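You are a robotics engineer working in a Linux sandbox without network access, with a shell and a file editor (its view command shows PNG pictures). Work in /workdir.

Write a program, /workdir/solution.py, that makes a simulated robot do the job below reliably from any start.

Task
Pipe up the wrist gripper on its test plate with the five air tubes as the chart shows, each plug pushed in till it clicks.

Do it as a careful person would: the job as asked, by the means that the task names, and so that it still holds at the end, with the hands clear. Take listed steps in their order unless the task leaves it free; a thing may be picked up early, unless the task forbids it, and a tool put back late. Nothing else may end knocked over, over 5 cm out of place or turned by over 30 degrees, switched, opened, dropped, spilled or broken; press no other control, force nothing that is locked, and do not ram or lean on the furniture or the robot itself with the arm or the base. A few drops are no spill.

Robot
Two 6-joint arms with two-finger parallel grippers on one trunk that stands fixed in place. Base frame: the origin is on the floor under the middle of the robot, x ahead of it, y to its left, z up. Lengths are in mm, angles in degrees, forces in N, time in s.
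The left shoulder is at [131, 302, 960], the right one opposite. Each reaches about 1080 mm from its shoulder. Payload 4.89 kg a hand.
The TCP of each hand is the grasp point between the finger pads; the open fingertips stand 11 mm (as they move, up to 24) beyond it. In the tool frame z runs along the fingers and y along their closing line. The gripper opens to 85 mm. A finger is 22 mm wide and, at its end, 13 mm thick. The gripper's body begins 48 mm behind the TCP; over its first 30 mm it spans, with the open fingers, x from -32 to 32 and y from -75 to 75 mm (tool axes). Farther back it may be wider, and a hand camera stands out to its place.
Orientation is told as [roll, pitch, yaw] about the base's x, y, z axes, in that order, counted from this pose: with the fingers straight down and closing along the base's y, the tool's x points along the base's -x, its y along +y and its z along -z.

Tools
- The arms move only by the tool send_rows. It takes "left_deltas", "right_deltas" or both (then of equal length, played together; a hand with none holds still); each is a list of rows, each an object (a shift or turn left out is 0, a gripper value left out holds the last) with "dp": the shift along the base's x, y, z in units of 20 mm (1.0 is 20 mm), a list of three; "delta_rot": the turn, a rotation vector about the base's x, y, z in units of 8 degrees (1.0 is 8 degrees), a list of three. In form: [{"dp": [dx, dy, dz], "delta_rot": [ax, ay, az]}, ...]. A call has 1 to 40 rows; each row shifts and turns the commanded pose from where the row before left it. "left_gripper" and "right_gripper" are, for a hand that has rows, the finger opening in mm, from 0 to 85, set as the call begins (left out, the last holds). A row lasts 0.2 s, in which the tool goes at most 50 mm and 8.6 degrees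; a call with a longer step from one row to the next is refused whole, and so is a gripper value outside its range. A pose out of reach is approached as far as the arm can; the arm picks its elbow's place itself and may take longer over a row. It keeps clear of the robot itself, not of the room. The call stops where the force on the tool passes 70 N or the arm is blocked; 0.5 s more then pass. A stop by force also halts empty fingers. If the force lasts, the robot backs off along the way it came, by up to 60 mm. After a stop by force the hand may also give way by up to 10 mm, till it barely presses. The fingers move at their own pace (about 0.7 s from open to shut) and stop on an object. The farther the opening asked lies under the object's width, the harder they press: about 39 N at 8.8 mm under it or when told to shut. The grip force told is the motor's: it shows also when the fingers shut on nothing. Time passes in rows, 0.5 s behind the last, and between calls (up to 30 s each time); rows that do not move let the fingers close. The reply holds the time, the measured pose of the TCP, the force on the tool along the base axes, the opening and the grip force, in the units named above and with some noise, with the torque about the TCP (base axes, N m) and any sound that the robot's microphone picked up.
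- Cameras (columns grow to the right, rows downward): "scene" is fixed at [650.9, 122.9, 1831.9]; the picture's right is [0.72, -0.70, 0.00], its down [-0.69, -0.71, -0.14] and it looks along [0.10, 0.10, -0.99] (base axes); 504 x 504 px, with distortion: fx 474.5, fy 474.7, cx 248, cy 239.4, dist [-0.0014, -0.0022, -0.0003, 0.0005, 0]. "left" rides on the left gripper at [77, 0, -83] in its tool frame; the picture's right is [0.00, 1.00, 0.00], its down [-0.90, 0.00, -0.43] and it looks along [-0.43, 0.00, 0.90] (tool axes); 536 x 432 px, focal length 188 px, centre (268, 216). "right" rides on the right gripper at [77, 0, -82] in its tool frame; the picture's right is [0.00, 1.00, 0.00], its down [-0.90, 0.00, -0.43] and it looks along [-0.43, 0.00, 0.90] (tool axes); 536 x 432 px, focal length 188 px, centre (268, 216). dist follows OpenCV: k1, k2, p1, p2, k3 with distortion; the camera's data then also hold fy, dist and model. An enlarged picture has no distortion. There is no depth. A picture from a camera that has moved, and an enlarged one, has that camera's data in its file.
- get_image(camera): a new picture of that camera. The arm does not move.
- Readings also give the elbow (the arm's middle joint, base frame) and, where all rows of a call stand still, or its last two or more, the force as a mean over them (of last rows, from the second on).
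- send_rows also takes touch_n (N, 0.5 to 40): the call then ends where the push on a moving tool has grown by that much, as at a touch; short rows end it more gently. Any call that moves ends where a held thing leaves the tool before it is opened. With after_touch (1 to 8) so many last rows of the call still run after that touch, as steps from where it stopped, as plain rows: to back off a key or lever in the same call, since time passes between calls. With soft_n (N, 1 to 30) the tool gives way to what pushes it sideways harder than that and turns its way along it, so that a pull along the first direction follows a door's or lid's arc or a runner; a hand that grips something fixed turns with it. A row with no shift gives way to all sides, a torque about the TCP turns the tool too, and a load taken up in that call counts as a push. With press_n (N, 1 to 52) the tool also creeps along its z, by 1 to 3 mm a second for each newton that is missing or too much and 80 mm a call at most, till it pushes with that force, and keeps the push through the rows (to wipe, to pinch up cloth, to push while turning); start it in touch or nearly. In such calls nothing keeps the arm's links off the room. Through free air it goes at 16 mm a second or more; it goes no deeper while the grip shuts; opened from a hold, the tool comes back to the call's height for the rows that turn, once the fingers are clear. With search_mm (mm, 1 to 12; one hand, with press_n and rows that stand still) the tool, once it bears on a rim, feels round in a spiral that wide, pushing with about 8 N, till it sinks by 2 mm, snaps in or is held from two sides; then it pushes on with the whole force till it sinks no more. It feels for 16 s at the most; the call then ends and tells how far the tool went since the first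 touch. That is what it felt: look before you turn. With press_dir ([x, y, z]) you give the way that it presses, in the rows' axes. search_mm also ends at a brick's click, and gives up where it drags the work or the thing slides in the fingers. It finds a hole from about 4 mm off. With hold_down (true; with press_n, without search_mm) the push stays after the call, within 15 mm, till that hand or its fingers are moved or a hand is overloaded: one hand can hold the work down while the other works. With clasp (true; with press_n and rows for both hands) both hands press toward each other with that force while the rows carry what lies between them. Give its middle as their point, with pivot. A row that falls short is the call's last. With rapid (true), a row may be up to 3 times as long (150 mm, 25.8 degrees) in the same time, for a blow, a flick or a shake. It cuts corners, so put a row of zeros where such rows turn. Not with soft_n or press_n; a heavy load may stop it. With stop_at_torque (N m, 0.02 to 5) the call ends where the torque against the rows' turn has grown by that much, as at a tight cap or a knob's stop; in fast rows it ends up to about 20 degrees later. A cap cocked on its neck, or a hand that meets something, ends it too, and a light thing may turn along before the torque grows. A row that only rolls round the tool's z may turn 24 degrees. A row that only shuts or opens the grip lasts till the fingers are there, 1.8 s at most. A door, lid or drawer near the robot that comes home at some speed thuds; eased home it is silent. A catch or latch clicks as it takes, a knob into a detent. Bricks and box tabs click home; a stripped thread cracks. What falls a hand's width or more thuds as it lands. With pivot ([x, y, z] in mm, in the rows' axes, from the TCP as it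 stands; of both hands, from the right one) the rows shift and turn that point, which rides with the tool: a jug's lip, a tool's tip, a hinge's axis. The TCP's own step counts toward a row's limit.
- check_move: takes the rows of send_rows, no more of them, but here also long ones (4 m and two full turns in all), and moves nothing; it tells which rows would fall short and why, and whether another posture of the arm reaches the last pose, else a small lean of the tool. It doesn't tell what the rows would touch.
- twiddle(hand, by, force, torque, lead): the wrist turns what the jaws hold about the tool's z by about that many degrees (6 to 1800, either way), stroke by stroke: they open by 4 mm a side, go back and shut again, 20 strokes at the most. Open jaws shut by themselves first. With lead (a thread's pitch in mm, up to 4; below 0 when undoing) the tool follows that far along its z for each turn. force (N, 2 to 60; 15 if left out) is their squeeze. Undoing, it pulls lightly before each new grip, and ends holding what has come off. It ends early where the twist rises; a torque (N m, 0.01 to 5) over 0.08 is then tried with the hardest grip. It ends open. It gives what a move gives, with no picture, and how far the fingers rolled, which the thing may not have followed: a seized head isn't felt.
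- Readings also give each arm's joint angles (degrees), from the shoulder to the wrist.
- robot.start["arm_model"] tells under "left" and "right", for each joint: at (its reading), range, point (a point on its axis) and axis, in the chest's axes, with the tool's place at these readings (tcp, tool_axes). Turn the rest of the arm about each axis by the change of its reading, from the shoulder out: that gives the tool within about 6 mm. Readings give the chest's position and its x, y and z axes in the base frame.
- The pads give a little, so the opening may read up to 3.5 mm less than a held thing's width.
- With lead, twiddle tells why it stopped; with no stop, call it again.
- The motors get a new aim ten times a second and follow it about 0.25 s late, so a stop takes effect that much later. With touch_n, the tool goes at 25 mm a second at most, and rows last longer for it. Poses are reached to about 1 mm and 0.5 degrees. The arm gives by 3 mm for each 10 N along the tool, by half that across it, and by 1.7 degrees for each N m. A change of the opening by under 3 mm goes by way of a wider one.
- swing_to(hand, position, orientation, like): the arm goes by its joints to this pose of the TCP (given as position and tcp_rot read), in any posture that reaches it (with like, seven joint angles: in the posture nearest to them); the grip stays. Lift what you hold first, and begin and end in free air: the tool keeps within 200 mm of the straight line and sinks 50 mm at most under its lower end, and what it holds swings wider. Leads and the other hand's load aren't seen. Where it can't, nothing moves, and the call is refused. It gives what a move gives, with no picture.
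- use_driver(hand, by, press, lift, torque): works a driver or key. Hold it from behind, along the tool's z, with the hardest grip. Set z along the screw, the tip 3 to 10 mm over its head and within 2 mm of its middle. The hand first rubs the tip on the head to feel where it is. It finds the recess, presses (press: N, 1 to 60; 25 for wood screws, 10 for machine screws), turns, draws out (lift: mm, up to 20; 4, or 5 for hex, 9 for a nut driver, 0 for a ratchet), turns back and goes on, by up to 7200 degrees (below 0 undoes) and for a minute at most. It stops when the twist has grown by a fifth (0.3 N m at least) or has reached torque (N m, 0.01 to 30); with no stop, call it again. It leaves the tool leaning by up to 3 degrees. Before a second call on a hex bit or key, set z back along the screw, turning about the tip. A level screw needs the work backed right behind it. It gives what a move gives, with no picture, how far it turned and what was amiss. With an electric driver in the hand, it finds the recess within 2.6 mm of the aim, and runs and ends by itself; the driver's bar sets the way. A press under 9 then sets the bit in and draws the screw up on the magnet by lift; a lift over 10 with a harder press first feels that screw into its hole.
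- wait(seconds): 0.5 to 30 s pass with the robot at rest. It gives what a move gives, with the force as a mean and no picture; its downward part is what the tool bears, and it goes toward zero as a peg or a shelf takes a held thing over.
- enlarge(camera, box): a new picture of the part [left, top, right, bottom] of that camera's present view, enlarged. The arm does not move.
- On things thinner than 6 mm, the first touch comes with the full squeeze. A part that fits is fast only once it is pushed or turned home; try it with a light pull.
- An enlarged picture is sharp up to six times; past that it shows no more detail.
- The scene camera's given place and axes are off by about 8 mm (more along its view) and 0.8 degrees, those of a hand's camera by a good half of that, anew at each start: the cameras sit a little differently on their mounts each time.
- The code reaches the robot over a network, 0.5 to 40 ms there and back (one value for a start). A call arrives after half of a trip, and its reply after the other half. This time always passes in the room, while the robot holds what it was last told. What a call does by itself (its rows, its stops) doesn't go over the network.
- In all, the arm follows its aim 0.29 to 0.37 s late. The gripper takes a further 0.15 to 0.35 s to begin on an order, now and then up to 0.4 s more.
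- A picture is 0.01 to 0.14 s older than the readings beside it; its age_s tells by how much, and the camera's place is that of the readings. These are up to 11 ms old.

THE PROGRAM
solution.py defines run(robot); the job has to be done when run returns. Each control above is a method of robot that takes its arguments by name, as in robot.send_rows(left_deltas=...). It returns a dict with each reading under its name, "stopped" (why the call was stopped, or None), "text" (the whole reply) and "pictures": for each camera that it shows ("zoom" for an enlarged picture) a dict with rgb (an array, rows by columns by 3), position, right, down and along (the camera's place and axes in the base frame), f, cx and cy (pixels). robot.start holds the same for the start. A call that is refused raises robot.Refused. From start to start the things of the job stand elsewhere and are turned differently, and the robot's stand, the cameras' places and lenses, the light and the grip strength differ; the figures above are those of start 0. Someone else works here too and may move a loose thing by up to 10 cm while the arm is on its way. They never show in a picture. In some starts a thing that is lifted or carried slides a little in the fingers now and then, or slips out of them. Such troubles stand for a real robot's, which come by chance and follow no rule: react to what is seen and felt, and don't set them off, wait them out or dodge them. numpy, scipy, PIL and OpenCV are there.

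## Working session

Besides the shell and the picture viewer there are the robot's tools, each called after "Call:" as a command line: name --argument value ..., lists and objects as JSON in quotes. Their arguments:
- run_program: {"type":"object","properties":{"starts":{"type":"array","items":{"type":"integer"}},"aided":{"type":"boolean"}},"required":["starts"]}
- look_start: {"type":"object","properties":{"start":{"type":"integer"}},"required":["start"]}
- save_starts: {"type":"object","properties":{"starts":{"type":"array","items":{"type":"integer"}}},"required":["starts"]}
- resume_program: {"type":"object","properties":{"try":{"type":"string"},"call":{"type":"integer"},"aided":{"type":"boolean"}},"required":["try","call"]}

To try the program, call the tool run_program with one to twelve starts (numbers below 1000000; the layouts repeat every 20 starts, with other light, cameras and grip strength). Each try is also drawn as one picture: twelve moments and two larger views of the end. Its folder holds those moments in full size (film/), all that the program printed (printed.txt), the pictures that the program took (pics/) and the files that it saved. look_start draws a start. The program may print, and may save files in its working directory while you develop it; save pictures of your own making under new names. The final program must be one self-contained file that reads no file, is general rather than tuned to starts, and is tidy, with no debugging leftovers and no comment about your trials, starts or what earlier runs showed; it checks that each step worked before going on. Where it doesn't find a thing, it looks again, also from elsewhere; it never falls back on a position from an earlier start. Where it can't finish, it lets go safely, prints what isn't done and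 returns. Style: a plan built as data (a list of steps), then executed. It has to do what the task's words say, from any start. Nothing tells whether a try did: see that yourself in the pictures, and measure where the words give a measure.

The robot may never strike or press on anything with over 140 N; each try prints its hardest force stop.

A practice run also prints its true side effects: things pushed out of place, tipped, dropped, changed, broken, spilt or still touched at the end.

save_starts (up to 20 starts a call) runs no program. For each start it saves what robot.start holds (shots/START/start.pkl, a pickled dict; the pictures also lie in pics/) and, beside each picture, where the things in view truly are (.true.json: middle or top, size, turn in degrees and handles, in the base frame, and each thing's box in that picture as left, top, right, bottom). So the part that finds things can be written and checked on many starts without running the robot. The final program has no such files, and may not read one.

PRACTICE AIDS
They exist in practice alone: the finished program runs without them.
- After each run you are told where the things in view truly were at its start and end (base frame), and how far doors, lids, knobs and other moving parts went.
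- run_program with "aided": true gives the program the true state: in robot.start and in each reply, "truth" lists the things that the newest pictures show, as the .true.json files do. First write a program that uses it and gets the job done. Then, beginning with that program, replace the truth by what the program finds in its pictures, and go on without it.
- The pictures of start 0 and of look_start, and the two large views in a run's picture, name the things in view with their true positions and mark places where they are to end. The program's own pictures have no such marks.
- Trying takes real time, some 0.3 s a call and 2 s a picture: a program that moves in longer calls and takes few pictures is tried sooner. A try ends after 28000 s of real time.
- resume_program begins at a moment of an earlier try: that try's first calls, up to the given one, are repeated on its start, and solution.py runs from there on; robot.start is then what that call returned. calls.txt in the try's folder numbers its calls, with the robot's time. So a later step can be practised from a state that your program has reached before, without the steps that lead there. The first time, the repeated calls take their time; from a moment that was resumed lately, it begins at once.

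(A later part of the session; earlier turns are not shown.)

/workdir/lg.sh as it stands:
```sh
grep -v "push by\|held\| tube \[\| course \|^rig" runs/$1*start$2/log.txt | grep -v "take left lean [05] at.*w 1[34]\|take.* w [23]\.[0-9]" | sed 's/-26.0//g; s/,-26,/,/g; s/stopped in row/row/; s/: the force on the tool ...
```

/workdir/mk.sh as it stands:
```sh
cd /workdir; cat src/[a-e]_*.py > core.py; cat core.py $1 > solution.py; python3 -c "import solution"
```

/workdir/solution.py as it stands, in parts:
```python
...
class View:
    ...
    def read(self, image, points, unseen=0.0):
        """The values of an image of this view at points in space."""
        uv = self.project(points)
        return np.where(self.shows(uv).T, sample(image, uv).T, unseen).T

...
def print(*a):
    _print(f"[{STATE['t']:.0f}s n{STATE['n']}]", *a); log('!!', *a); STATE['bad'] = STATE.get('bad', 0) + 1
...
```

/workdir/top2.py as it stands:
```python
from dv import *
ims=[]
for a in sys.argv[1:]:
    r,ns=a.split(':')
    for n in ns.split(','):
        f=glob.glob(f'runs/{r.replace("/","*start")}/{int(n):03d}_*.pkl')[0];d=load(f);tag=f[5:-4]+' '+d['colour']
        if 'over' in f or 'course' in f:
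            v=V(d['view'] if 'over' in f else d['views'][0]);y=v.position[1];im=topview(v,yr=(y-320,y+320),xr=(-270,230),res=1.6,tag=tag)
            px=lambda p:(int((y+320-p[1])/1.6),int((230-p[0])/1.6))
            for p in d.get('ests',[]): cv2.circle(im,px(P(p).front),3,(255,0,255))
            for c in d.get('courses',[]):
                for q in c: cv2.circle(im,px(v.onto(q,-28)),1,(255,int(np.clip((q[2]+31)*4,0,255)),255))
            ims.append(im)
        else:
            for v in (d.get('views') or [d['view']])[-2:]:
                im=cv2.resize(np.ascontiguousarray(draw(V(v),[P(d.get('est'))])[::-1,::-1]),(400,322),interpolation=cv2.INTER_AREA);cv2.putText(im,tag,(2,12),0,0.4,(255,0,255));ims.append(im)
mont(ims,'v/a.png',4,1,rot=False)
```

```bash
cd /workdir && sed -n 411,810p src/e_job.py
```

```text
                          for i, goal, twist in zip(indices, goals, twists)])
        off_bend = np.linalg.norm(course[indices] - bend, axis=1)
        costs = (pinch_costs[indices] + 2 * np.abs(off_bend - 45) + 0.3 * np.abs(twists) + 0.8 * (450 - ys)
                 + space.sweeping(course[indices], goals, low=False) + space.lying(after, 1))
        leads = 80 * heading(bearing(course[[0, -1]].mean(0) - bend) + twists)  # the plugs land first and stay there
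        return list_pulls(colour, course, indices, goals, twists, after, costs, HOIST_HEIGHT, leads)

    def pulls(self, colour, course, views, waiting):
        """Rated ways to take a tube to a free place."""
        others, anchored = other_colours(colour), bool(self.ports_of(colour))
        hanging = [other for other in others if self.ports_of(other)]
        space = Space(views[0], others, hanging, [RIG['plate'], *self.plugged_boxes()])
        pinch_costs = self.pinch_costs(course, views, anchored)
        if not np.isfinite(pinch_costs).any():
            return []
        if within(course[:PLUG_POINTS + 8], [ON_RIG]).any():
            return [pull for side in (1, -1)
                    for pull in self.slides(colour, course, pinch_costs, space, side, OFF_RIG_HEIGHT)]
        side = np.sign(course[[0, -1], 1].sum()) if waiting else 0
        pulls = self.slides(colour, course, pinch_costs, space, side, DRAG_HEIGHT)
        if waiting and is_short(colour) and not anchored:  # slid along, it is apt to hook into a longer tube's bend
            pulls = [replace(pull, cost=pull.cost + 400) for pull in pulls]
            pulls += self.hoists(colour, course, pinch_costs, space)
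        return pulls

    def can_pull(self, grasp, pull):
        shift = (pull.goal + pull.lead - pull.point) * (1, 1, 0)
        way = [(grasp.position + pull.lift * Z + share * shift, turn(0, 0, share * pull.twist) @ grasp.axes)
               for share in (0, 0.25, 0.5, 0.75, 1)]
        return (all(self.is_clear(*pose, TUBE_OPENING) for pose in way[1:])
                and self.is_clear(way[-1][0] - pull.lead - (pull.lift - DRAG_HEIGHT) * Z, way[-1][1], TUBE_OPENING)
                and grasp.arm.reaches(*way[0]) and grasp.arm.reaches(*way[-1])
                and grasp.arm.reaches(pull.goal + CLEAR_HEIGHT * Z, way[-1][1]))

    def choose_pull(self, pulls, wanted):
        """The first of the pulls that a hand can make, and its grasp."""
        for pull in pulls:
            if pull.colour != wanted or self.barrel_grasp(pull.plug):
                grasps = filter(None, [self.tube_grasp(arm, pull.point, pull.yaw) for arm in self.arms])
                for grasp in sorted(grasps, key=lambda grasp: grasp.lean):
                    if self.can_pull(grasp, pull):
                        return pull, grasp
        return None, None

    def make_pull(self, pull, grasp):
        arm, axes = grasp.arm, turn(0, 0, pull.twist) @ grasp.axes
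        arm.travel(grasp.position + LOOK_HEIGHT * Z, grasp.axes, rest=1, grip=TUBE_OPENING)
        found = fit_tube(arm.look(pull.point, 2.5), pull.colour, pull.point, pull.yaw)
        grasp = found and self.tube_grasp(arm, *found)
        if not grasp:
            raise Trouble('the tube is no longer there')
        self.take(grasp, TUBE_OPENING, TUBE_WIDTHS)
        floor = arm.aim[0][2] + 4
        lifted = arm.nudge(pull.lift * Z, step=5, touch_n=6)
        start = arm.aim[0]
        if lifted and arm.move(np.r_[(pull.goal + pull.lead)[:2], start[2]], axes, step=15, touch_n=10):
            arm.move(np.r_[pull.goal[:2], floor], step=10, touch_n=5)
        else:  # the tube has come taut, or the fingers have caught one that is plugged in
            self.pinched += [pull.point] * 4
            arm.nudge(0.3 * (start - arm.aim[0]), step=15)
            arm.move(np.r_[arm.aim[0][:2], floor], step=10, touch_n=5)
        self.last_seen[pull.colour] = pull.plug.front

    def drag(self, wanted, courses, view, surcharge=lambda pull: 0):
        """Pinches one of these tubes and takes it to a free place. Tells whether it found a way."""
        middle = np.concatenate(list(courses.values()))[:, 1].mean()
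        views = [view, self.overlook(view.position - np.copysign(130, view.position[1]) * Y, middle)]
        pulls = [pull for colour, course in courses.items()
                 for pull in self.pulls(colour, raise_course(course, views, colour), views, colour != wanted)]
        pull, grasp = self.choose_pull(sorted(pulls, key=lambda pull: pull.cost + surcharge(pull)), wanted)
        if not pull:
            return False
        self.pinched.append(pull.point)
        if grasp.arm is self.right:
            self.left.park()
        try:
            self.make_pull(pull, grasp)
        finally:
            self.let_go(grasp.arm, TUBE_OPENING, SHED_HEIGHT if self.entered else CLEAR_HEIGHT)
            if grasp.arm is self.right:
                self.right.park()
        return True

    def clear_lane(self, wanted, view):
        """Pulls a tube aside that would be buried under those that go in before it. Tells whether it did."""
        def is_in_lane(colour, course):
            if is_short(colour):
                return within(course, [LANE], 30).any()
            return within(course[[2, -2][:self.loose_ends(colour)]], [LANE]).any()

        courses = self.courses_of([other for other in other_colours(wanted) if self.loose_ends(other)], view)
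        courses = {colour: course for colour, course in courses.items()
                   if len(course) > 7 * self.loose_ends(colour) + 6 and is_in_lane(colour, course)}
        return bool(courses) and self.drag(wanted, courses, view)

    def make_room(self, wanted):
        for _ in range(3):
            try:
                if not self.clear_lane(wanted, self.overlook(LOOKOUTS[1], LOOKOUTS[1][1] + 40)):
                    return
            except Trouble as trouble:
                print(f'Clearing the bench in front of the rig: {trouble}.')

    def inner_first(self, colour, plugs, view):
        """Of a tube's two loose plugs the one next to the port is to go in first: the other then trails outside.

        The way that the tube bends tells which leg is the left one, since the legs may lie crossed.
        """
        if len(plugs) < 2:
            return plugs
        first, second = plugs
        legs = [trace_tube(view, colour, plug.at(-31), plug.yaw + 180) for plug in plugs]
        side = np.diff([bending(leg[:int(0.75 * TUBE_LENGTHS[colour] / PACE)]) for leg in legs])[0]
        if abs(side) < 120:
            side = (second.front - first.front) @ first.axes[:, 1]
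        return plugs if side * ((first.front + second.front) / 2 - self.mouth)[1] > 0 else plugs[::-1]

    def takeable(self, plugs, tried, choosy):
        """Those of a tube's loose plugs that the hand should get at where they lie."""
        if choosy and len(plugs) == 2:
            plugs = plugs[:1] if np.linalg.norm(plugs[0].at(HOLD) - plugs[1].at(HOLD)) > 25 else []
        return [plug for plug in plugs if self.barrel_grasp(plug) and not count_near(plug.front, tried, 20)]

    def untangle(self, colour, plugs, view, stuck, choosy):
        """Makes a pull if a tube is stuck where it lies, or if another one covers it. Tells whether it did."""
        def surcharge(pull):  # it is best to lift the upper tube off, close to the crossing
            if pull.colour == colour:
                return 0 if stuck else 150
            crossing = course[cdist(course, covering[pull.colour]).min(1).argmin()]
            return 1.5 * max(np.linalg.norm(pull.point - crossing) - 60, 0)

        course = self.free_course(colour, plugs, view)
        if course is None:
            return False
        covering = self.covering_tubes(colour, course, view) if choosy else {}
        return bool(covering or stuck) and self.drag(colour, {colour: course, **covering}, view, surcharge)

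    def fetch(self, colour):
        """Ends with a plug of this colour in the left hand, and gives its pose as it was taken."""
        tried, phantoms = [], []  # places at which no plug could be taken, and at which there was none
        for attempt in range(14):
            sighting, choosy = self.search(colour, phantoms), attempt < 5
            plugs = self.inner_first(colour, sighting.plugs, sighting.view)
            options = self.takeable(plugs, tried, choosy)
            try:
                if attempt < 3 and self.clear_lane(colour, sighting.view):
                    tried = []
                elif self.untangle(colour, options or plugs, sighting.view, not options, choosy):
                    tried = []
                elif options := options or self.takeable(plugs, tried, False):
                    tried.append(options[0].front)
                    plug = self.pick(options[0], colour)
                    if plug:
                        return plug
                    phantoms.append(options[0].front)
                elif plugs:
                    tried, phantoms = [], phantoms + [plug.front for plug in plugs]
                else:
                    break
            except Trouble as trouble:
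                print(f'Taking the {colour} tube: {trouble}.')
                self.let_go(self.left)
        raise Trouble(f'no {colour} plug could be taken')

    # Plugging in

    def carry(self, position, axes=None, step=25, **options):
        arrived = self.left.move(position, axes, step=step, **options)
        if self.left.width < 10:
            raise Trouble('the plug slipped out of the fingers')
        if not arrived:
            raise Trouble('the hand was stopped on its way')

    @staticmethod
    def hand_pose(held, tip):
        """The hand's pose that lays a held plug level along the ports, its stem's tip at a point."""
        return tip - turn(0, held.pitch, 0) @ held.at(STEM_LENGTH), attitude(tilt=-held.pitch)

    def cruising_height(self, port):
        """The height at which the hand takes a plug over the tubes that are in, to a port."""
        return max(PORTS[other][2] for other in (port, *self.entered)) + 43

    def stretch(self):
        """Lets a short tube hang from the held plug and lays it out again. That opens its bend, so that the other
        plug will stay out on the bench and not swing in against the rig."""
        self.carry(self.left.aim[0] + 45 * Z, step=15)
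        for place in ((40, 330, 260), (40, 330, 170), (-20, 330, 90), (-20, 290, 20)):
            self.carry(place, DOWN, step=20, rest=2)

    def bring(self, held, port):
        """Carries a plug to the front of a port. It comes in from the side, so that the other end lags behind."""
        position, axes = self.hand_pose(held, PORTS[port] - STAND_OFF * X)
        here, height = self.left.pose[0], self.cruising_height(port)
        corner = np.array([position[0] - 12, here[1], height])
        back = min(here[0], 25) if within(here, [ON_RIG]) else here[0]  # out from under the manifold's ports
        self.carry((back, here[1], max(height, here[2] + 45)), step=15)
        if self.left.reaches(corner + 20 * X, axes):
            self.carry(corner, axes)
        self.carry((corner[0], position[1], height), axes)
        self.carry(position + 25 * Z, step=15)
        self.carry(position, step=5, touch_n=12)

    def hold_view(self, held):
        """A close view of the plug between the fingers, in the hand's axes: forward, left, up."""
        arm = self.left
        view = arm.look(arm.pose[0] + arm.pose[1] @ DOWN @ held.at(-6), 6)
        view.position, view.axes = arm.camera(np.zeros(3), DOWN)
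        return view

    @staticmethod
    def check_hold(view, held, colour):
        """Measures how the plug sits between the fingers now."""
        fitted, match = fit_held(held, view, colour)
        if match < 0.55 or not -24 < fitted.pitch < 14:
            raise Trouble('the plug has slid too far in the fingers')
        shift = (fitted.at(STEM_LENGTH) - held.at(STEM_LENGTH)) * (1, 0, 1)
        sight = unit((held.at(STEM_LENGTH) - view.position) * (1, 0, 1))
        across = shift - (shift @ sight) * sight  # one view tells little about depth
        if np.linalg.norm(across) < 1.2 and np.linalg.norm(shift) < 4 and abs(fitted.pitch - held.pitch) < 3.5:
            return Plug(held.front + across, 0.0, held.pitch)
        return Plug(fitted.front * (1, 0, 1), 0.0, fitted.pitch)

    def shake_off(self, position, axes, side, duck):
        """Gets a tube on this side of the stem out of the way, by ducking under it or by brushing it aside."""
        brush = [(0, 0, 35), (0, -45 * side, 35), (0, -45 * side, -4), (0, 0, -4)]
        if duck or not self.is_clear(position + brush[2], axes):
            brush = [(-40, 0, 0), (-40, 0, -8), (0, 0, -8)]
        for offset in brush:
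            self.carry(position + offset, axes, step=8, touch_n=12)

    def line_up(self, held, colour, port):
        """Holds the plug before a port, with no tube caught under its stem. Gives its pose between the fingers."""
        snags = 0
        for _ in range(5):
            view = self.hold_view(held)
            held, before = self.check_hold(view, held, colour), held
            position, axes = self.hand_pose(held, PORTS[port] - STAND_OFF * X)
            if not self.left.reaches(position + (STAND_OFF + 25) * X, axes):
                raise Trouble('the plug has turned too far in the fingers')
            side = snagged_side(view, held, colour)
            if side and snags < 3:
                self.shake_off(position, axes, side, duck=snags == 1)
                snags += 1
            elif np.linalg.norm(held.at(STEM_LENGTH) - before.at(STEM_LENGTH)) < 3:
                break
            self.carry(position, axes, step=5)
        return held

    def enter(self, held, colour, port):
        """Puts the plug's stem into a port and pushes it in."""
        arm = self.left
        for attempt in range(3):
            held = self.line_up(held, colour, port)
            position, axes = self.hand_pose(held, PORTS[port])
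            self.carry(position - 4 * X, axes, step=5, rest=1)
            arm.settle_at(position - 4 * X, (1.0, 0.4, 0.4))
            if attempt:  # it missed before, so now it feels for the bore
                arm.nudge(0 * X, rest=4, press_n=4, press_dir=list(self.frame.axes[:, 0]), search_mm=5)
                arm.move(arm.aim[0] + (arm.aim[1] - axes) @ DOWN @ held.at(STEM_LENGTH), axes, rest=2)
                inside = (arm.pose[0] - position)[0] > 1.5
            else:
                inside = arm.nudge((4 + FREE_DEPTH) * X, step=1, rest=2, touch_n=7)
            if inside and arm.force[0] > -9:
                self.push(port, position[0] + STEM_LENGTH + OVERDRIVE)
                if port in self.clicked or (arm.pose[0] - position)[0] > 9:
                    return
            self.carry(arm.aim[0] + (position[0] - STAND_OFF - arm.aim[0][0]) * X, step=3)
            self.carry(position - STAND_OFF * X, axes)
        raise Trouble('the stem did not find the bore')

    def push(self, port, depth):
        """Pushes along the port till the hand is sent to depth, listens for the click, and eases off."""
        arm, clicks = self.left, self.left.clicks
        arm.nudge((depth - arm.pose[0][0]) * X, step=2, rest=2)
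        arm.nudge((0.15 * arm.force[0] - 0.5) * X, step=3)
        if arm.clicks > clicks:
            self.clicked.add(port)

    def lay_down(self, port, side):
        """Lays what the left hand holds on the bench beside the rig."""
        arm, axes = self.left, attitude(50 * side)
        spot, height = np.array([-60, 200 * side, BENCH + FINGERTIP + 3]), self.cruising_height(port)
        arm.move((arm.aim[0][0] - 5, arm.aim[0][1], max(height, arm.aim[0][2])), step=10)
        arm.move((*spot[:2], height), axes, step=25)
        arm.move(spot + 25 * Z, step=25)
        arm.move(spot, step=5, touch_n=5)

    def seat_gaps(self, ports):
        """How far the barrels in these ports stand off their mouths; None for one that doesn't show."""
        middle = np.mean([PORTS[port] for port in ports], 0) - 15 * X
        views = []
        for side in (1, -1):
            self.left.travel(middle + (-10, 50 * side, 120), DOWN, rest=1, grip=85)
            views.append(self.left.look(middle, 2.5 if len(ports) == 1 else 1.5))
        gaps = {}
        for port in ports:
            fits = [fit_plug(Plug(PORTS[port] - gap * X, 0.0), views, self.entered[port]) for gap in (0, 8)]
            plug, match = max(fits, key=lambda fit: fit[1])
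            offset = PORTS[port] - plug.front
            gaps[port] = offset[0] if match > 0.35 and np.linalg.norm(offset[1:]) < 4 else None
        return gaps

    def press_home(self, port):
        """Takes a fresh grip on a plug that sticks in its port, and pushes it home."""
        arm, gap = self.left, self.seat_gaps([port])[port]
        if gap is None or gap > STEM_LENGTH:
            del self.entered[port]
            raise Trouble('the plug is not in its port')
        home = PORTS[port] + (HOLD, 0, FINGERTIP - 6)
        arm.travel(home + (-gap, 0, 50), DOWN, grip=OPENING)
        self.take(Grasp(arm, home - gap * X, DOWN, 0, 3), OPENING, BARREL_WIDTHS)
        self.push(port, home[0] + OVERDRIVE + 2)
        self.let_go(arm)
        if port not in self.clicked:
            gap = self.seat_gaps([port])[port]
            if gap is None or gap > 1.5:
                raise Trouble('the plug did not click')
            self.clicked.add(port)

    def connect(self, colour, port):
        if port not in self.entered:
            self.mouth = PORTS[port]
            self.leans = [lean for lean in LEANS if self.left.reaches(self.mouth + (13, 0, 18), attitude(tilt=lean))]
            plug = self.fetch(colour)
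            position, axes = self.left.pose
            forward, _, up = (axes @ DOWN).T @ plug.axes[:, 0]
            held = Plug((axes @ DOWN).T @ (plug.front - position) * (1, 0, 1), 0.0, np.degrees(np.arctan2(up, forward)))
            try:
                if is_short(colour) and not self.ports_of(colour):
                    self.stretch()
                self.bring(held, port)
                self.enter(held, colour, port)
            except Trouble:
                if self.left.width > 1.5:
                    self.lay_down(port, np.sign(plug.front[1]))
                raise
            self.entered[port] = colour
            self.let_go(self.left)
        if port not in self.clicked:
            self.press_home(port)

    def inspect(self):
        """Looks over all plugs, and strikes off those that are no longer home. Tubes may hide one that is."""
        def is_off(gap):
            return self.left.pops + self.right.pops > 0 if gap is None else gap > 3

        for height in sorted({PORTS[port][2] for port in self.clicked}):
            gaps = self.seat_gaps([port for port in PORTS if port in self.clicked and PORTS[port][2] == height])
            for port, gap in gaps.items():
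                if is_off(gap) and is_off(self.seat_gaps([port])[port]):
                    self.clicked.remove(port)

    # The whole job

    def open_steps(self, steps):
        return [(colour, port) for colour, port in steps if port not in self.clicked]

    def execute(self, steps):
        """Does the steps in order; one that fails is tried again after the others."""
        for _ in range(3):
            failed = set()
            for colour, port in self.open_steps(steps):
                try:
                    if colour not in failed:
                        self.connect(colour, port)
                except (Trouble, self.robot.Refused) as trouble:
                    print(f'The {colour} tube to {port}: {trouble}.')
                    failed.add(colour)
                    self.let_go(self.left)

    def finish(self):
        for arm in (self.right, self.left):
            self.let_go(arm)
            arm.park()


def run(robot):
    job, steps = Job(robot), [step for stage in PLAN for step in stage]
    try:
        job.locate_rig()
        job.calibrate_right()
        job.make_room(steps[0][0])
        for stage in PLAN:
            job.execute(stage)
        job.inspect()
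        for _ in range(2):
            if job.open_steps(steps):
                job.execute(steps)
                job.inspect()
    except (Trouble, robot.Refused) as trouble:
        print(f'Stopping: {trouble}.')
    finally:
        job.finish()
    for colour, port in job.open_steps(steps):
        print(f'Not done: the {colour} tube to {port}.')
```

```bash
cd /workdir && cat dev1.py; sh lg.sh 037 193 150 | tail -60
```

```text
# ---------------- development wrapper
import pickle, time
np.set_printoptions(precision=1, suppress=True, linewidth=200)
FORCE = False
DROPS = 2
MISSES = 1
MAXT, MAXBAD, GIVEUP = 1900, 12, True
STATE = {'n': 0, 'truth': [], 't': 0}
_print = print
LOG = open('log.txt', 'w')
def log(*a): _print(*a, file=LOG, flush=True)
class Abort(BaseException): pass
def print(*a):
    _print(f"[{STATE['t']:.0f}s n{STATE['n']}]", *a); log('!!', *a); STATE['bad'] = STATE.get('bad', 0) + 1
def true_plugs(frame, colour, yaw=None):
    out = []
    for t in STATE['truth']:
        if t['name'] == colour + ' tube plug':
            y = t['yaw'] + 90 - turn_vector(frame.axes)[2]
            if yaw is not None and abs((y - yaw + 180) % 360 - 180) > 90: y += 180
            p = Plug(frame.axes.T @ (np.array(t['centre'], float) - frame.origin), (y + 180) % 360 - 180, t['tilt'] - 90)
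            p.front = p.at(8); out.append(p)
    return out
def save(kind, **data):
    STATE['n'] += 1
    def pack(v):
        if isinstance(v, View): return dict(rgb=v.rgb.astype(np.uint8), f=v.f, cx=v.centre[0], cy=v.centre[1], position=v.position, axes=v.axes, bench=v.bench_colour)
        if isinstance(v, Plug): return dict(front=v.front, yaw=v.yaw, pitch=v.pitch)
        if isinstance(v, list): return [pack(x) for x in v]
        return v
    job = STATE['job']
    data['truth'] = {c: pack(true_plugs(job.frame, c)) for c in COLOURS}
    data['entered'] = dict(job.entered)
    pickle.dump({k: pack(v) for k, v in data.items()}, open(f"{STATE['n']:03d}_{kind}.pkl", 'wb'))
    return STATE['n']
def fmt(p): return 'None' if p is None else f'({p.front[0]:.1f},{p.front[1]:.1f},{p.front[2]:.1f}) y{p.yaw:.0f} p{p.pitch:.1f}'
def short(ps): return ' '.join(f'({p.front[0]:.0f},{p.front[1]:.0f},{p.front[2]:.0f},y{p.yaw:.0f}' + (f',s{p.score:.2f})' if p.score else ')') for p in ps)
class Spy:
    def __init__(s, robot): s.r = robot; s.start = robot.start; s.Refused = robot.Refused; STATE['calls'] = 0
    def __getattr__(s, name):
        def call(**kw):
            rep = getattr(s.r, name)(**kw); STATE['calls'] += 1
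            if 'truth' in rep and rep.get('pictures'): STATE['truth'] = rep['truth']
            if 't' in rep: STATE['t'] = rep['t']
            if rep.get('stopped'): log('      STOP', STATE['t'], 'call', STATE['calls'], rep['stopped'][:110])
            for line in rep['text'].split('\n'):
                if 'heard' in line and 'snap' not in line: log('      ', line)
            return rep
        return call
def hook(cls, name):
    def deco(f):
        old = getattr(cls, name); setattr(cls, name, lambda *a, **k: f(old, *a, **k))
    return deco
def ghook(name):
    def deco(f):
        old = globals()[name]; globals()[name] = lambda *a, **k: f(old, *a, **k)
    return deco
@hook(Job, '__init__')
def _(old, s, robot): STATE['job'] = s; old(s, robot)
@hook(Job, 'calibrate_right')
def _(old, s):
    old(s); log('rig', s.frame.origin, turn_vector(s.frame.axes), 'mounts', s.left.mount, s.right.mount, s.left.bench_colour, s.right.bench_colour, 't', STATE['t'])
    pickle.dump((s.frame.origin, s.frame.axes, s.left.mount, s.right.mount, s.left.bench_colour, s.right.bench_colour), open('calib.pkl', 'wb'))
@hook(Job, 'connect')
def _(old, s, colour, port):
    STATE['colour'] = colour; log(colour, port, 't', STATE['t'], 'call', STATE['calls'])
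    try: old(s, colour, port)
    except Trouble as e:
        if 'could be taken' in str(e) and GIVEUP: print(colour, port, e); raise Abort
        raise
@hook(Job, 'loose_plugs')
def _(old, s, view, colour):
    if STATE.get('quiet'): return old(s, view, colour)
    if STATE['t'] > MAXT or STATE.get('bad', 0) > MAXBAD: raise Abort
    est = old(s, view, colour); n = save('over', view=view, colour=colour, ests=est)
    tr = [p for p in true_plugs(s.frame, colour) if all(np.linalg.norm(p.front - PORTS[k]) > 20 for k in s.entered)]
    log('  ', n, 'over', short(est), '| true', short(tr))
    return est
@hook(Job, 'measure')
def _(old, s, views, plug, colour):
    est = old(s, views, plug, colour)
    tr = min(true_plugs(s.frame, colour, (est or plug).yaw), key=lambda p: np.linalg.norm(p.front - plug.front), default=None)
    n = save('close', views=views, colour=colour, plug=plug, est=est, true=tr)
    log('  ', n, 'close', fmt(est), '| true', fmt(tr), 'crowd %.3f' % clutter(views, est.at(HOLD), est.yaw, (-12, 13), (10, 28), np.min) if est else '')
    return est
@hook(Job, 'take')
def _(old, s, g, *a):
    try: old(s, g, *a)
    finally: log('      take', g.arm.name, 'lean', g.lean, 'at', g.position, 'err', g.arm.pose[0] - g.position, 'w', g.arm.width, 'slack %.1f' % g.slack)
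@ghook('raise_course')
def _(old, course, views, colour):
    r = old(course, views, colour); n = save('course', views=views, colour=colour, courses=[r])
    log('  ', n, 'course', colour, len(r), round(r[:, 2].max())); return r
@hook(Job, 'choose_pull')
def _(old, s, *a):
    p, g = old(s, *a)
    log('      pull', len(a[0]), p and f'{p.colour} {g.arm.name} cost {p.cost:.0f} {p.point} -> {p.goal[:2]} twist {p.twist:.0f} lift {p.lift:.0f} plug {short([p.plug])}'); return p, g
@hook(Job, 'covering_tubes')
def _(old, s, *a):
    r = old(s, *a)
    if r: log('      covering', list(r))
    return r
@hook(Job, 'courses_of')
def _(old, s, *a):
    STATE['quiet'] = True; r = old(s, *a); STATE['quiet'] = False
    return r
@hook(Job, 'drag')
def _(old, s, wanted, courses, *a):
    if wanted not in courses: log('      LANE', list(courses))
    return old(s, wanted, courses, *a)
@ghook('snagged_side')
def _(old, *a):
    r = old(*a)
    if r: log('      SNAG', r)
    elif FORCE and a[2] in ('green', 'black') and STATE['job'].mouth[2] == 0 and a[2] not in STATE.setdefault('forced', []):
        STATE['forced'].append(a[2]); log('      forced SNAG'); return -1
    return r
@ghook('fit_tube')
def _(old, view, colour, point, yaw):
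    r = old(view, colour, point, yaw)
    if point[0] == -18: return r
    n = save('tube', view=view, colour=colour, point=point, yaw=yaw); log('  ', n, 'tube', point, round(yaw), r); return r
@ghook('fit_held')
def _(old, held, view, colour):
    est, match = old(held, view, colour)
    job = STATE['job']; position, axes = job.left.pose; up = axes @ DOWN
    p = min(true_plugs(job.frame, colour), key=lambda p: np.linalg.norm(p.at(-8) - position - 18 * axes[:, 2]), default=None); tr = None
    if p is not None:
        tr = Plug(up.T @ (p.at(-8) - position), 0, p.pitch - np.degrees(np.arcsin(up[2, 0]))); tr.front = tr.at(8)
    n = save('held', view=view, colour=colour, held=held, true=tr, est=est, pose=job.left.pose, tag='', local=True)
    log('  ', n, 'held', fmt(held), '| est', fmt(est), '%.2f' % match, '| true', fmt(tr), 'w', job.left.width)
    return est, match
@hook(Arm, 'move')
def _(old, s, *a, **k):
    before = s.pose[0]; r = old(s, *a, **k)
    if k.get('step') in (1, 2) and k.get('rest') == 2: log('      push by %.1f to' % (s.pose[0] - before)[0], s.pose[0], 'F', s.force, 'clicks', s.clicks)
    if 'search_mm' in k: log('      search', s.pose[0], s.force, s.reply['text'].split(chr(10))[0][:200], '|', s.reply['stopped'])
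    if 'out of reach' in s.reply['text']: log('REACH', s.name, np.array(a[0]), s.pose[0])
    return r
@hook(Job, 'seat_gaps')
def _(old, s, ports):
    STATE['views'] = []; r = old(s, ports); n = save('seat', views=STATE['views'], colour='', ports=ports)
    log('  ', n, 'gaps', {k: None if v is None else round(float(v), 1) for k, v in r.items()}); return r
@hook(Arm, 'look')
def _(old, s, *a):
    v = old(s, *a); STATE.setdefault('views', []).append(v); del STATE['views'][:-2]; return v
@hook(Job, 'wide_pictures')
def _(old, s):
    skip = 2 if int(s.robot.start['right_position'][0]) % 3 == 0 else 0
    for i, p in enumerate(old(s)):
        if i >= skip:
            pickle.dump(p, open(f'wide{i}.pkl', 'wb')); log('wide', i); yield p
@hook(Job, 'bring')
def _(old, s, held, port):
    if 'plan' not in STATE:
        STATE['rng'] = rng = np.random.default_rng(int(abs(s.robot.start['left_position'][0] * 10 + s.robot.start['right_position'][1] * 1000)))
        STATE['plan'] = list(rng.choice(list(PORTS), DROPS, replace=False, p=np.array([1] * 4 + [2] * 6) / 16))
    if port in STATE['plan']:
        STATE['plan'].remove(port); STATE['drop'] = STATE['rng'].choice([1, 2, 3, 3, 3, 4, 5])
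    try: old(s, held, port)
    finally: STATE['drop'] = 0
@hook(Job, 'carry')
def _(old, s, position, *a, **k):
    if STATE.get('drop'):
        STATE['drop'] -= 1
        if not STATE['drop']:
            arm = s.left; arm.move(arm.aim[0] + STATE['rng'].uniform(0.2, 1) * (position - arm.aim[0]), step=15)
            log('      DROP at', arm.pose[0]); arm.grip(22); arm.grip(0)
    return old(s, position, *a, **k)
_hand_pose = Job.hand_pose
Job.hand_pose = staticmethod(lambda held, tip: _hand_pose(held, tip + STATE.get('bias', 0)))
@hook(Job, 'enter')
def _(old, s, held, colour, port):
    rng = STATE['rng']
    if 'misses' not in STATE: STATE['misses'] = list(rng.choice(list(PORTS), MISSES, replace=False))
    if port in STATE['misses']:
        STATE['misses'].remove(port)
        STATE['bias'] = np.array([(-3, 0, 3), (2.7, 0, -2.7), (0, 2.5, 1), (0, -2.5, -1)][rng.integers(4)], float); log('      BIAS', STATE['bias'])
    try: old(s, held, colour, port)
    finally: STATE['bias'] = 0
@hook(Job, 'plugs_on_rig')
def _(old, s, view, colour):
    r = old(s, view, colour); log('      STRAY', short(r)); return r
real_run = run
def run(robot):
    global FORCE
    t = time.time(); FORCE = FORCE and int(robot.start['left_position'][0]) % 3 == 0
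    try: real_run(Spy(robot))
    except Abort: _print('ABORT')
    _print('clicked', len(STATE['job'].clicked), 'heard', STATE['job'].left.clicks, 'real', round(time.time() - t), 'cpu', round(time.process_time()))
 STOP 790.0 call 496 row 9 (left hand)
 61 over (-55,68,y165,s1.00) | true (58,98,23,y162)
 62 over | true (58,98,23,y162)
 pull 900 blue left cost 26 [ 9.7 100.8 63. ] -> [ 13.6 187.5] twist -2 lift 15 plug (-72,186,y160)
 take left lean 0 at [ 9.7 100.8 60.6] err [0.7 0.1 0. ] w 4.1 slack 26.0
 STOP 817.8 call 516 row 3 (left hand)
 65 over | true (56,97,24,y155)
 66 over | true (56,97,24,y155)
 67 over | true (56,97,24,y155)
 STRAY (71,86,24,y-60,s0.89) (-3,137,24,y165,s0.71)
 68 over | true (56,97,24,y155)
 pull 1800 blue left cost 569 [-12.3 122.9 45. ] -> [ 60.7 290.7] twist 36 lift 65 plug (92,194,y-26)
 STOP 854.6 call 541 row 14 (left hand)
 71 over | true (52,121,9,y165)
 72 over | true (52,121,9,y165)
 73 over | true (52,121,9,y165)
 STRAY (54,115,24,y-15,s0.83)
 74 close (54.2,99.9,4.2) y-103 p-20.0 | true (62.3,118.5,9.3) y-15 p-48.0 crowd 0.010
!! Taking the blue tube: the hand does not get at the plug.
 75 over | true (52,121,9,y165)
 76 over | true (52,121,9,y165)
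 77 over | true (52,121,9,y165)
 STRAY (55,115,24,y-15,s0.83)
 pull 1800 blue left cost 1552 [-35.5 121. 25. ] -> [ 44.9 239.1] twist 46 lift 65 plug (26,182,y-19)
 STOP 910.2 call 578 row 8 (left hand)
 80 over | true (46,117,10,y90)
 81 over | true (46,117,10,y90)
 82 over | true (46,117,10,y90)
 STRAY (57,109,24,y-15,s0.84)
 83 close None | true (46.2,112.6,9.6) y-90 p-73.0 
 84 over | true (46,117,10,y90)
 85 over | true (46,117,10,y90)
 86 over | true (46,117,10,y90)
 STRAY (29,117,24,y165,s0.87)
 87 over | true (46,117,10,y90)
 88 over | true (46,117,10,y90)
 89 over | true (46,117,10,y90)
 STRAY (28,112,24,y-180,s0.86)
 pull 1800 blue left cost 841 [ 33.5 131. 79. ] -> [ 15.1 275.5] twist 49 lift 65 plug (27,176,y-134)
 STOP 967.7 call 619 row 6 (left hand)
 92 over | true (55,112,21,y109)
 93 over | true (55,112,21,y109)
 94 over | true (55,112,21,y109)
 STRAY (78,112,24,y0,s0.78)
 95 over | true (55,112,21,y109)
 96 over | true (55,112,21,y109)
 97 over | true (55,112,21,y109)
 STRAY (50,108,24,y-165,s0.78)
 pull 0 None
 99 over | true (55,112,21,y109)
 100 over | true (55,112,21,y109)
 101 over | true (55,112,21,y109)
 STRAY (78,112,24,y0,s0.78)
 102 over | true (55,112,21,y109)
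 103 over | true (55,112,21,y109)
 104 over | true (55,112,21,y109)
 STRAY (78,114,24,y15,s0.78)
 105 over | true (55,112,21,y109)
 106 over | true (55,112,21,y109)
!! blue P no blue plug could be taken
```

```bash
cd /workdir && sh lg.sh 037 188 150 | grep -n -B8 -A3 "slipped" | tail -60; grep -A1 "^blue P" runs/037*/log.txt | grep over | cut -c1-140
```

```text
29- 30 over (-12,-306,y-15,s1.14) (-28,-180,y0,s1.11) | true (-32,-179,y1) (-18,-304,y-15)
30- 31 close (-31.1,-178.9,) y1 p0.0 | true (-31.6,-178.9,) y1 p0.0 crowd 0.001
31- BIAS [0. 2.5 1. ]
32- STOP 480.9 call 281 row 9 (left hand)
33-black D t 503.1 call 292
34- 34 over (-61,-214,y-60,s1.03) | true (-61,-211,y-56)
35- 35 close (-60.4,-210.9,) y-56 p0.0 | true (-61.1,-210.7,) y-56 p0.0 crowd 0.000
36- DROP at [ -69.7 -196.8 67.9]
37:!! The black tube to D: the plug slipped out of the fingers.
38-black D t 530.6 call 311
39- 36 over (-52,-211,y-60,s1.05) | true (-55,-207,y-62)
40- 37 close (-54.1,-207.5,) y-61 p0.0 | true (-54.9,-207.1,-26.4) y-62 p-3.0 crowd 0.000
41-red A t 573.6 call 341
42- 39 over (-55,211,y45,s0.98) | true (-55,213,y52)
43- 40 close (-55.5,213.8,) y53 p0.0 | true (-55.1,213.3,) y52 p0.0 crowd 0.001
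44- DROP at [-64.9 201. 56. ]
45:!! The red tube to A: the plug slipped out of the fingers.
46-red A t 603.7 call 361
47- 41 over (-50,209,y60,s1.10) | true (-49,210,y57)
48- 42 close (-48.4,210.0,) y58 p0.0 | true (-48.7,209.7,) y57 p0.0 crowd 0.000
49-blue AIR t 648.2 call 391
50- 44 over (-20,404,y0,s1.11) (-32,360,y-15,s1.09) | true (-22,404,y-3) (-32,361,y-11)
51- 45 close (-31.8,362.1,) y-11 p0.0 | true (-32.3,361.5,) y-11 p0.0 crowd 0.000
52:!! The blue tube to AIR: the plug slipped out of the fingers.
53-blue AIR t 672.9 call 410
54- 46 over (-9,353,y0,s1.08) (-3,397,y15,s1.04) | true (-6,395,y9) (-11,356,y4)
55- 47 close (-11.1,355.6,) y4 p0.0 | true (-11.2,355.6,) y4 p0.0 crowd 0.000
runs/037_start183/log.txt-   58 over (-16,237,-26,y75,s1.01) | true (-14,235,-26,y67)
runs/037_start186/log.txt-   52 over (-4,237,-26,y60,s1.08) | true (-6,238,-26,y65)
runs/037_start187/log.txt-   66 over (-28,245,-26,y75,s1.13) | true (-28,243,-26,y74)
runs/037_start188/log.txt-   49 over (-1,242,-26,y75,s1.15) | true (-2,246,-26,y84)
runs/037_start189/log.txt-   41 over (-8,232,-26,y60,s1.02) | true (-10,232,-26,y66)
runs/037_start189/log.txt-   43 over  | true (53,39,24,y-54)
runs/037_start190/log.txt-   61 over (-13,243,-26,y75,s1.02) | true (-12,241,-26,y68)
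runs/037_start191/log.txt-   75 over (-3,254,-26,y75,s1.16) | true (-4,253,-26,y77)
runs/037_start191/log.txt-   77 over (-6,255,-26,y75,s1.09) | true (-8,255,-26,y82)
runs/037_start193/log.txt-   54 over (-7,211,-26,y90,s1.15) (-10,85,-26,y90,s0.65) | true (-9,194,-26,y-94)
runs/037_start193/log.txt-   56 over (-60,72,-26,y165,s0.79) | true (58,99,23,y163)
runs/037_start194/log.txt-   51 over (16,265,-26,y105,s1.06) | true (18,265,-26,y100)
runs/037_start196/log.txt-   51 over (-16,239,-26,y75,s1.14) | true (-15,239,-26,y72)
runs/037_start196/log.txt-   53 over (-13,237,-26,y75,s1.16) | true (-11,238,-26,y72)
runs/037_start197/log.txt-   48 over (2,256,-26,y75,s1.19) | true (2,256,-26,y76)
runs/037_start198/log.txt-   45 over (-18,235,-26,y75,s1.09) | true (-15,236,-26,y71)
```

```bash
cd /workdir && sh lg.sh 037 193 150 | tail -85 | head -28; python3 top2.py 037/193:59,61,67,73
```

```text
black LEFT OPEN t 514.0 call 312
 39 over (78,-331,y0,s1.15) (99,-253,y0,s0.96) | true (97,-250,y6) (77,-331,y-0)
 pull 643 black left cost 21 [ -80.8 -259.3 -31. ] -> [-165.9 -220.6] twist -2 lift 15 plug (26,-245,y-8)
 42 over (12,-260,y-15,s1.09) (12,-312,y-15,s1.05) | true (10,-258,y-13) (10,-312,y-17)
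 43 close (10.1,-257.5,) y-13 p0.0 | true (9.9,-257.9,-25.8) y-13 p0.0 crowd 0.000
black D t 590.6 call 361
 45 over (-52,-215,y-60,s0.92) | true (-52,-212,y-56)
 46 close (-52.5,-210.9,) y-55 p0.0 | true (-52.4,-211.7,-25.8) y-56 p0.0 crowd 0.000
red A t 633.4 call 391
 48 over (-38,207,y45,s1.06) | true (-40,208,y49)
 49 close (-39.2,208.0,) y49 p0.0 | true (-39.6,208.0,-25.8) y49 p0.0 crowd 0.000
blue AIR t 677.2 call 421
 51 over (66,366,y-15,s1.21) (69,424,y15,s1.18) (-5,397,y15,s0.66) | true (52,420,y-168) (49,372,y166)
 52 close (64.6,367.9,) y-14 p0.0 | true (65.0,368.0,-25.8) y-14 p0.0 crowd 0.000
blue P t 729.4 call 455
 54 over (-7,211,y90,s1.15) (-10,85,y90,s0.65) | true (-9,194,y-94)
 55 close (-8.2,210.0,-25.6) y84 p-12.4 | true (-8.3,209.7,-25.7) y86 p-14.0 crowd 0.000
 DROP at [ 50.4 49.4 103.3]
!! The blue tube to P: the plug slipped out of the fingers.
blue P t 764.6 call 478
 56 over (-60,72,y165,s0.79) | true (58,99,23,y163)
 57 over | true (58,99,23,y163)
 58 over | true (58,99,23,y163)
 STRAY (78,94,24,y-30,s0.82)
 pull 1800 blue left cost 368 [-27.6 105.4 57. ] -> [-13.5 241.2] twist 45 lift 65 plug (60,238,y18)
 STOP 790.0 call 496 row 9 (left hand)
 61 over (-55,68,y165,s1.00) | true (58,98,23,y162)
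 62 over | true (58,98,23,y162)
```

View /workdir/v/a.png

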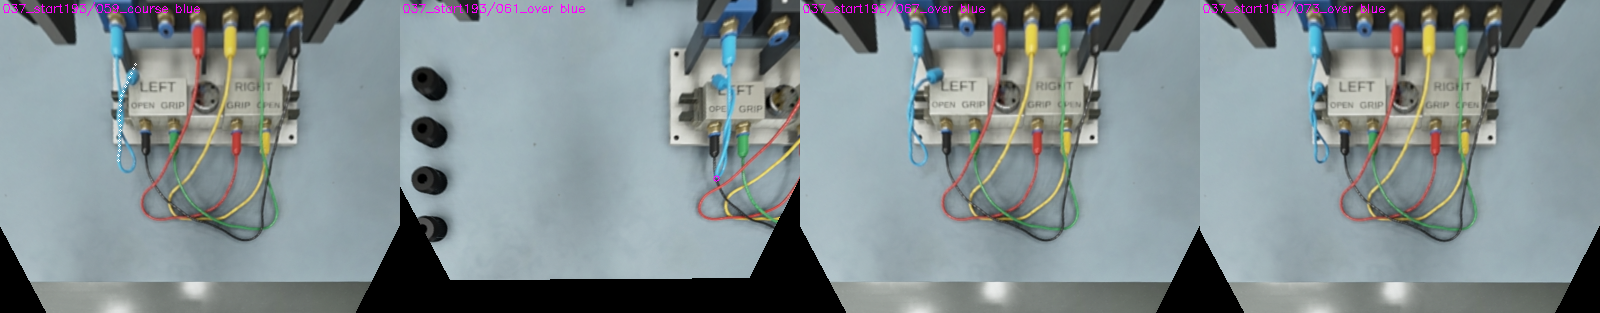

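```bash
cd /workdir && cat top2.py top3.py; sed -n '/^blue AIR t 648/,/^blue AIR t 672/p' runs/037_start188/log.txt; cat runs/037_start188/printed.txt; grep -n "6[56][0-9]\.[0-9]" runs/037_start188/calls.txt | cut -c1-260 | head -30
```

```text
from dv import *
ims=[]
for a in sys.argv[1:]:
    r,ns=a.split(':')
    for n in ns.split(','):
        f=glob.glob(f'runs/{r.replace("/","*start")}/{int(n):03d}_*.pkl')[0];d=load(f);tag=f[5:-4]+' '+d['colour']
        if 'over' in f or 'course' in f:
            v=V(d['view'] if 'over' in f else d['views'][0]);y=v.position[1];im=topview(v,yr=(y-320,y+320),xr=(-270,230),res=1.6,tag=tag)
            px=lambda p:(int((y+320-p[1])/1.6),int((230-p[0])/1.6))
            for p in d.get('ests',[]): cv2.circle(im,px(P(p).front),3,(255,0,255))
            for c in d.get('courses',[]):
                for q in c: cv2.circle(im,px(v.onto(q,-28)),1,(255,int(np.clip((q[2]+31)*4,0,255)),255))
            ims.append(im)
        else:
            for v in (d.get('views') or [d['view']])[-2:]:
                im=cv2.resize(np.ascontiguousarray(draw(V(v),[P(d.get('est'))])[::-1,::-1]),(400,322),interpolation=cv2.INTER_AREA);cv2.putText(im,tag,(2,12),0,0.4,(255,0,255));ims.append(im)
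mont(ims,'v/a.png',4,1,rot=False)
from dv import *
ims=[]
for a in sys.argv[1:]:
    r,ns=a.split(':')
    for n in ns.split(','):
        f=glob.glob(f'runs/{r.replace("/","*start")}/{int(n):03d}_*.pkl')[0];d=load(f);tag=f[5:-4]+' '+d['colour']
        if 'over' in f or 'course' in f:
            v=V(d['view'] if 'over' in f else d['views'][0]);y=v.position[1];im=topview(v,yr=(y-320,y+320),xr=(-270,230),res=1.6,tag=tag)
            px=lambda p:(int((y+320-p[1])/1.6),int((230-p[0])/1.6))
            for p in d.get('ests',[]): cv2.circle(im,px(P(p).front),3,(255,0,255))
            for c in d.get('courses',[]):
                for q in c: cv2.circle(im,px(v.onto(q,-28)),1,(255,int(np.clip((q[2]+31)*4,0,255)),255))
            ims.append(im[110:,100:] if y<0 else im[110:,:300])
        else:
            for v in (d.get('views') or [d['view']])[-2:]:
                im=cv2.resize(np.ascontiguousarray(draw(V(v),[P(d.get('est'))])[::-1,::-1]),(400,322),interpolation=cv2.INTER_AREA);cv2.putText(im,tag,(2,12),0,0.4,(255,0,255));ims.append(im)
mont(ims,'v/a.png',5,1,rot=False)
blue AIR t 648.2 call 391
   44 over (-20,404,-26,y0,s1.11) (-32,360,-26,y-15,s1.09) | true (-22,404,-26,y-3) (-32,361,-26,y-11)
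   45 close (-31.8,362.1,-26.0) y-11 p0.0 | true (-32.3,361.5,-26.0) y-11 p0.0 crowd 0.000
      take left lean 0 at [-47.  365.1  -8.5] err [-0.7  0.6  0.3] w 13.7 slack 4.8
      STOP 670.1 call 408 stopped in row 7 (left hand): the held thing left the tool; the commanded pose is now the measured one
!! The blue tube to AIR: the plug slipped out of the fingers.
blue AIR t 672.9 call 410
[527s n35] The black tube to D: the plug slipped out of the fingers.
[601s n40] The red tube to A: the plug slipped out of the fingers.
[670s n45] The blue tube to AIR: the plug slipped out of the fingers.
clicked 10 heard 10 real 1134 cpu 69
393:393 651.2 s send_rows
394:394 651.3 s enlarge
395:395 653.0 s send_rows
396:396 654.6 s send_rows
397:397 654.6 s enlarge
398:398 656.0 s send_rows
399:399 656.1 s enlarge
400:400 657.8 s send_rows
401:401 659.2 s send_rows
402:402 660.2 s send_rows
403:403 662.0 s send_rows
404:404 663.3 s send_rows
405:405 664.5 s send_rows
406:406 666.7 s send_rows
407:407 668.2 s send_rows
```

```bash
cd /workdir && sh mk.sh && awk 'length>120{print FILENAME": "FNR": "length": "$0}' src/*.py; python3 -m pyflakes solution.py 2>&1 | head; python3 -m pycodestyle --max-line-length=120 solution.py 2>&1 | head -20; cat ed.py; python3 - <<'E'
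import ast,re,collections
s=open('/workdir/solution.py').read()
t=ast.parse(s)
names=[]
for n in ast.walk(t):
    if isinstance(n,(ast.FunctionDef,ast.ClassDef)): names.append(n.name)
for n in t.body:
    if isinstance(n,ast.Assign):
        for x in n.targets:
            names+= [y.id for y in ast.walk(x) if isinstance(y,ast.Name)]
for n in names:
    c=len(re.findall(r'\b'+n+r'\b',s))
    if c<2: print('unused',n)
for f in ast.walk(t):
    if isinstance(f,ast.FunctionDef):
        st={x.id for x in ast.walk(f) if isinstance(x,ast.Name) and isinstance(x.ctx,ast.Store)}|{a.arg for a in f.args.args}
        ld={x.id for x in ast.walk(f) if isinstance(x,ast.Name) and isinstance(x.ctx,ast.Load)}
        if st-ld-{'_','self'}: print(f.name,st-ld-{'_','self'})
print(len(s.splitlines()),len(s))
E
grep -n -B3 "^class \|^def " solution.py | grep -v "^--" | awk -F'[-:]' 'BEGIN{}{print}' | head -0
```

```text
src/e_job.py: 42: 123:     return max([BENCH] + [RIG[part][1][2] for part in ('gripper', 'jaws', 'flange') if within(tips, [RIG[part]], 3).any()])
src/e_job.py: 192: 121:         return not within(position + HANDS[opening] @ axes.T, [*RIG.values(), *BEYOND, *self.plugged_boxes()], 3.0).any()
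src/e_job.py: 347: 128:             legs = [leg[:max(length // 2 - 1, 0 if ports else length - 5 - len(other))] for leg, other in zip(legs, legs[::-1])]
src/e_job.py: 359: 123:         return {other: theirs for other, theirs in self.courses_of(others, view).items() if cdist(theirs, gaps).min() < 30}
python3.13: No module named pyflakes
python3.13: No module named pycodestyle
class F:
    def __init__(s,path): s.path=path; s.s=open(path).read()
    def rep(s,old,new):
        assert s.s.count(old)==1,(s.s.count(old),old); s.s=s.s.replace(old,new); s.save()
    def between(s,a,b,new):
        i=s.s.index(a);j=s.s.index(b,i);s.s=s.s[:i]+new+s.s[j:]; s.save()
    def add(s,t): s.s=s.s.rstrip('\n')+'\n\n\n'+t.strip('\n')+'\n\n\n'; s.save()
    def save(s): open(s.path,'w').write(s.s)
A,B,C,D,E,DEV=[F(p) for p in ('src/a_head.py','src/b_arm.py','src/c_rig.py','src/d_plug.py','src/e_job.py','dev1.py')]
unused run
1540 80419
```

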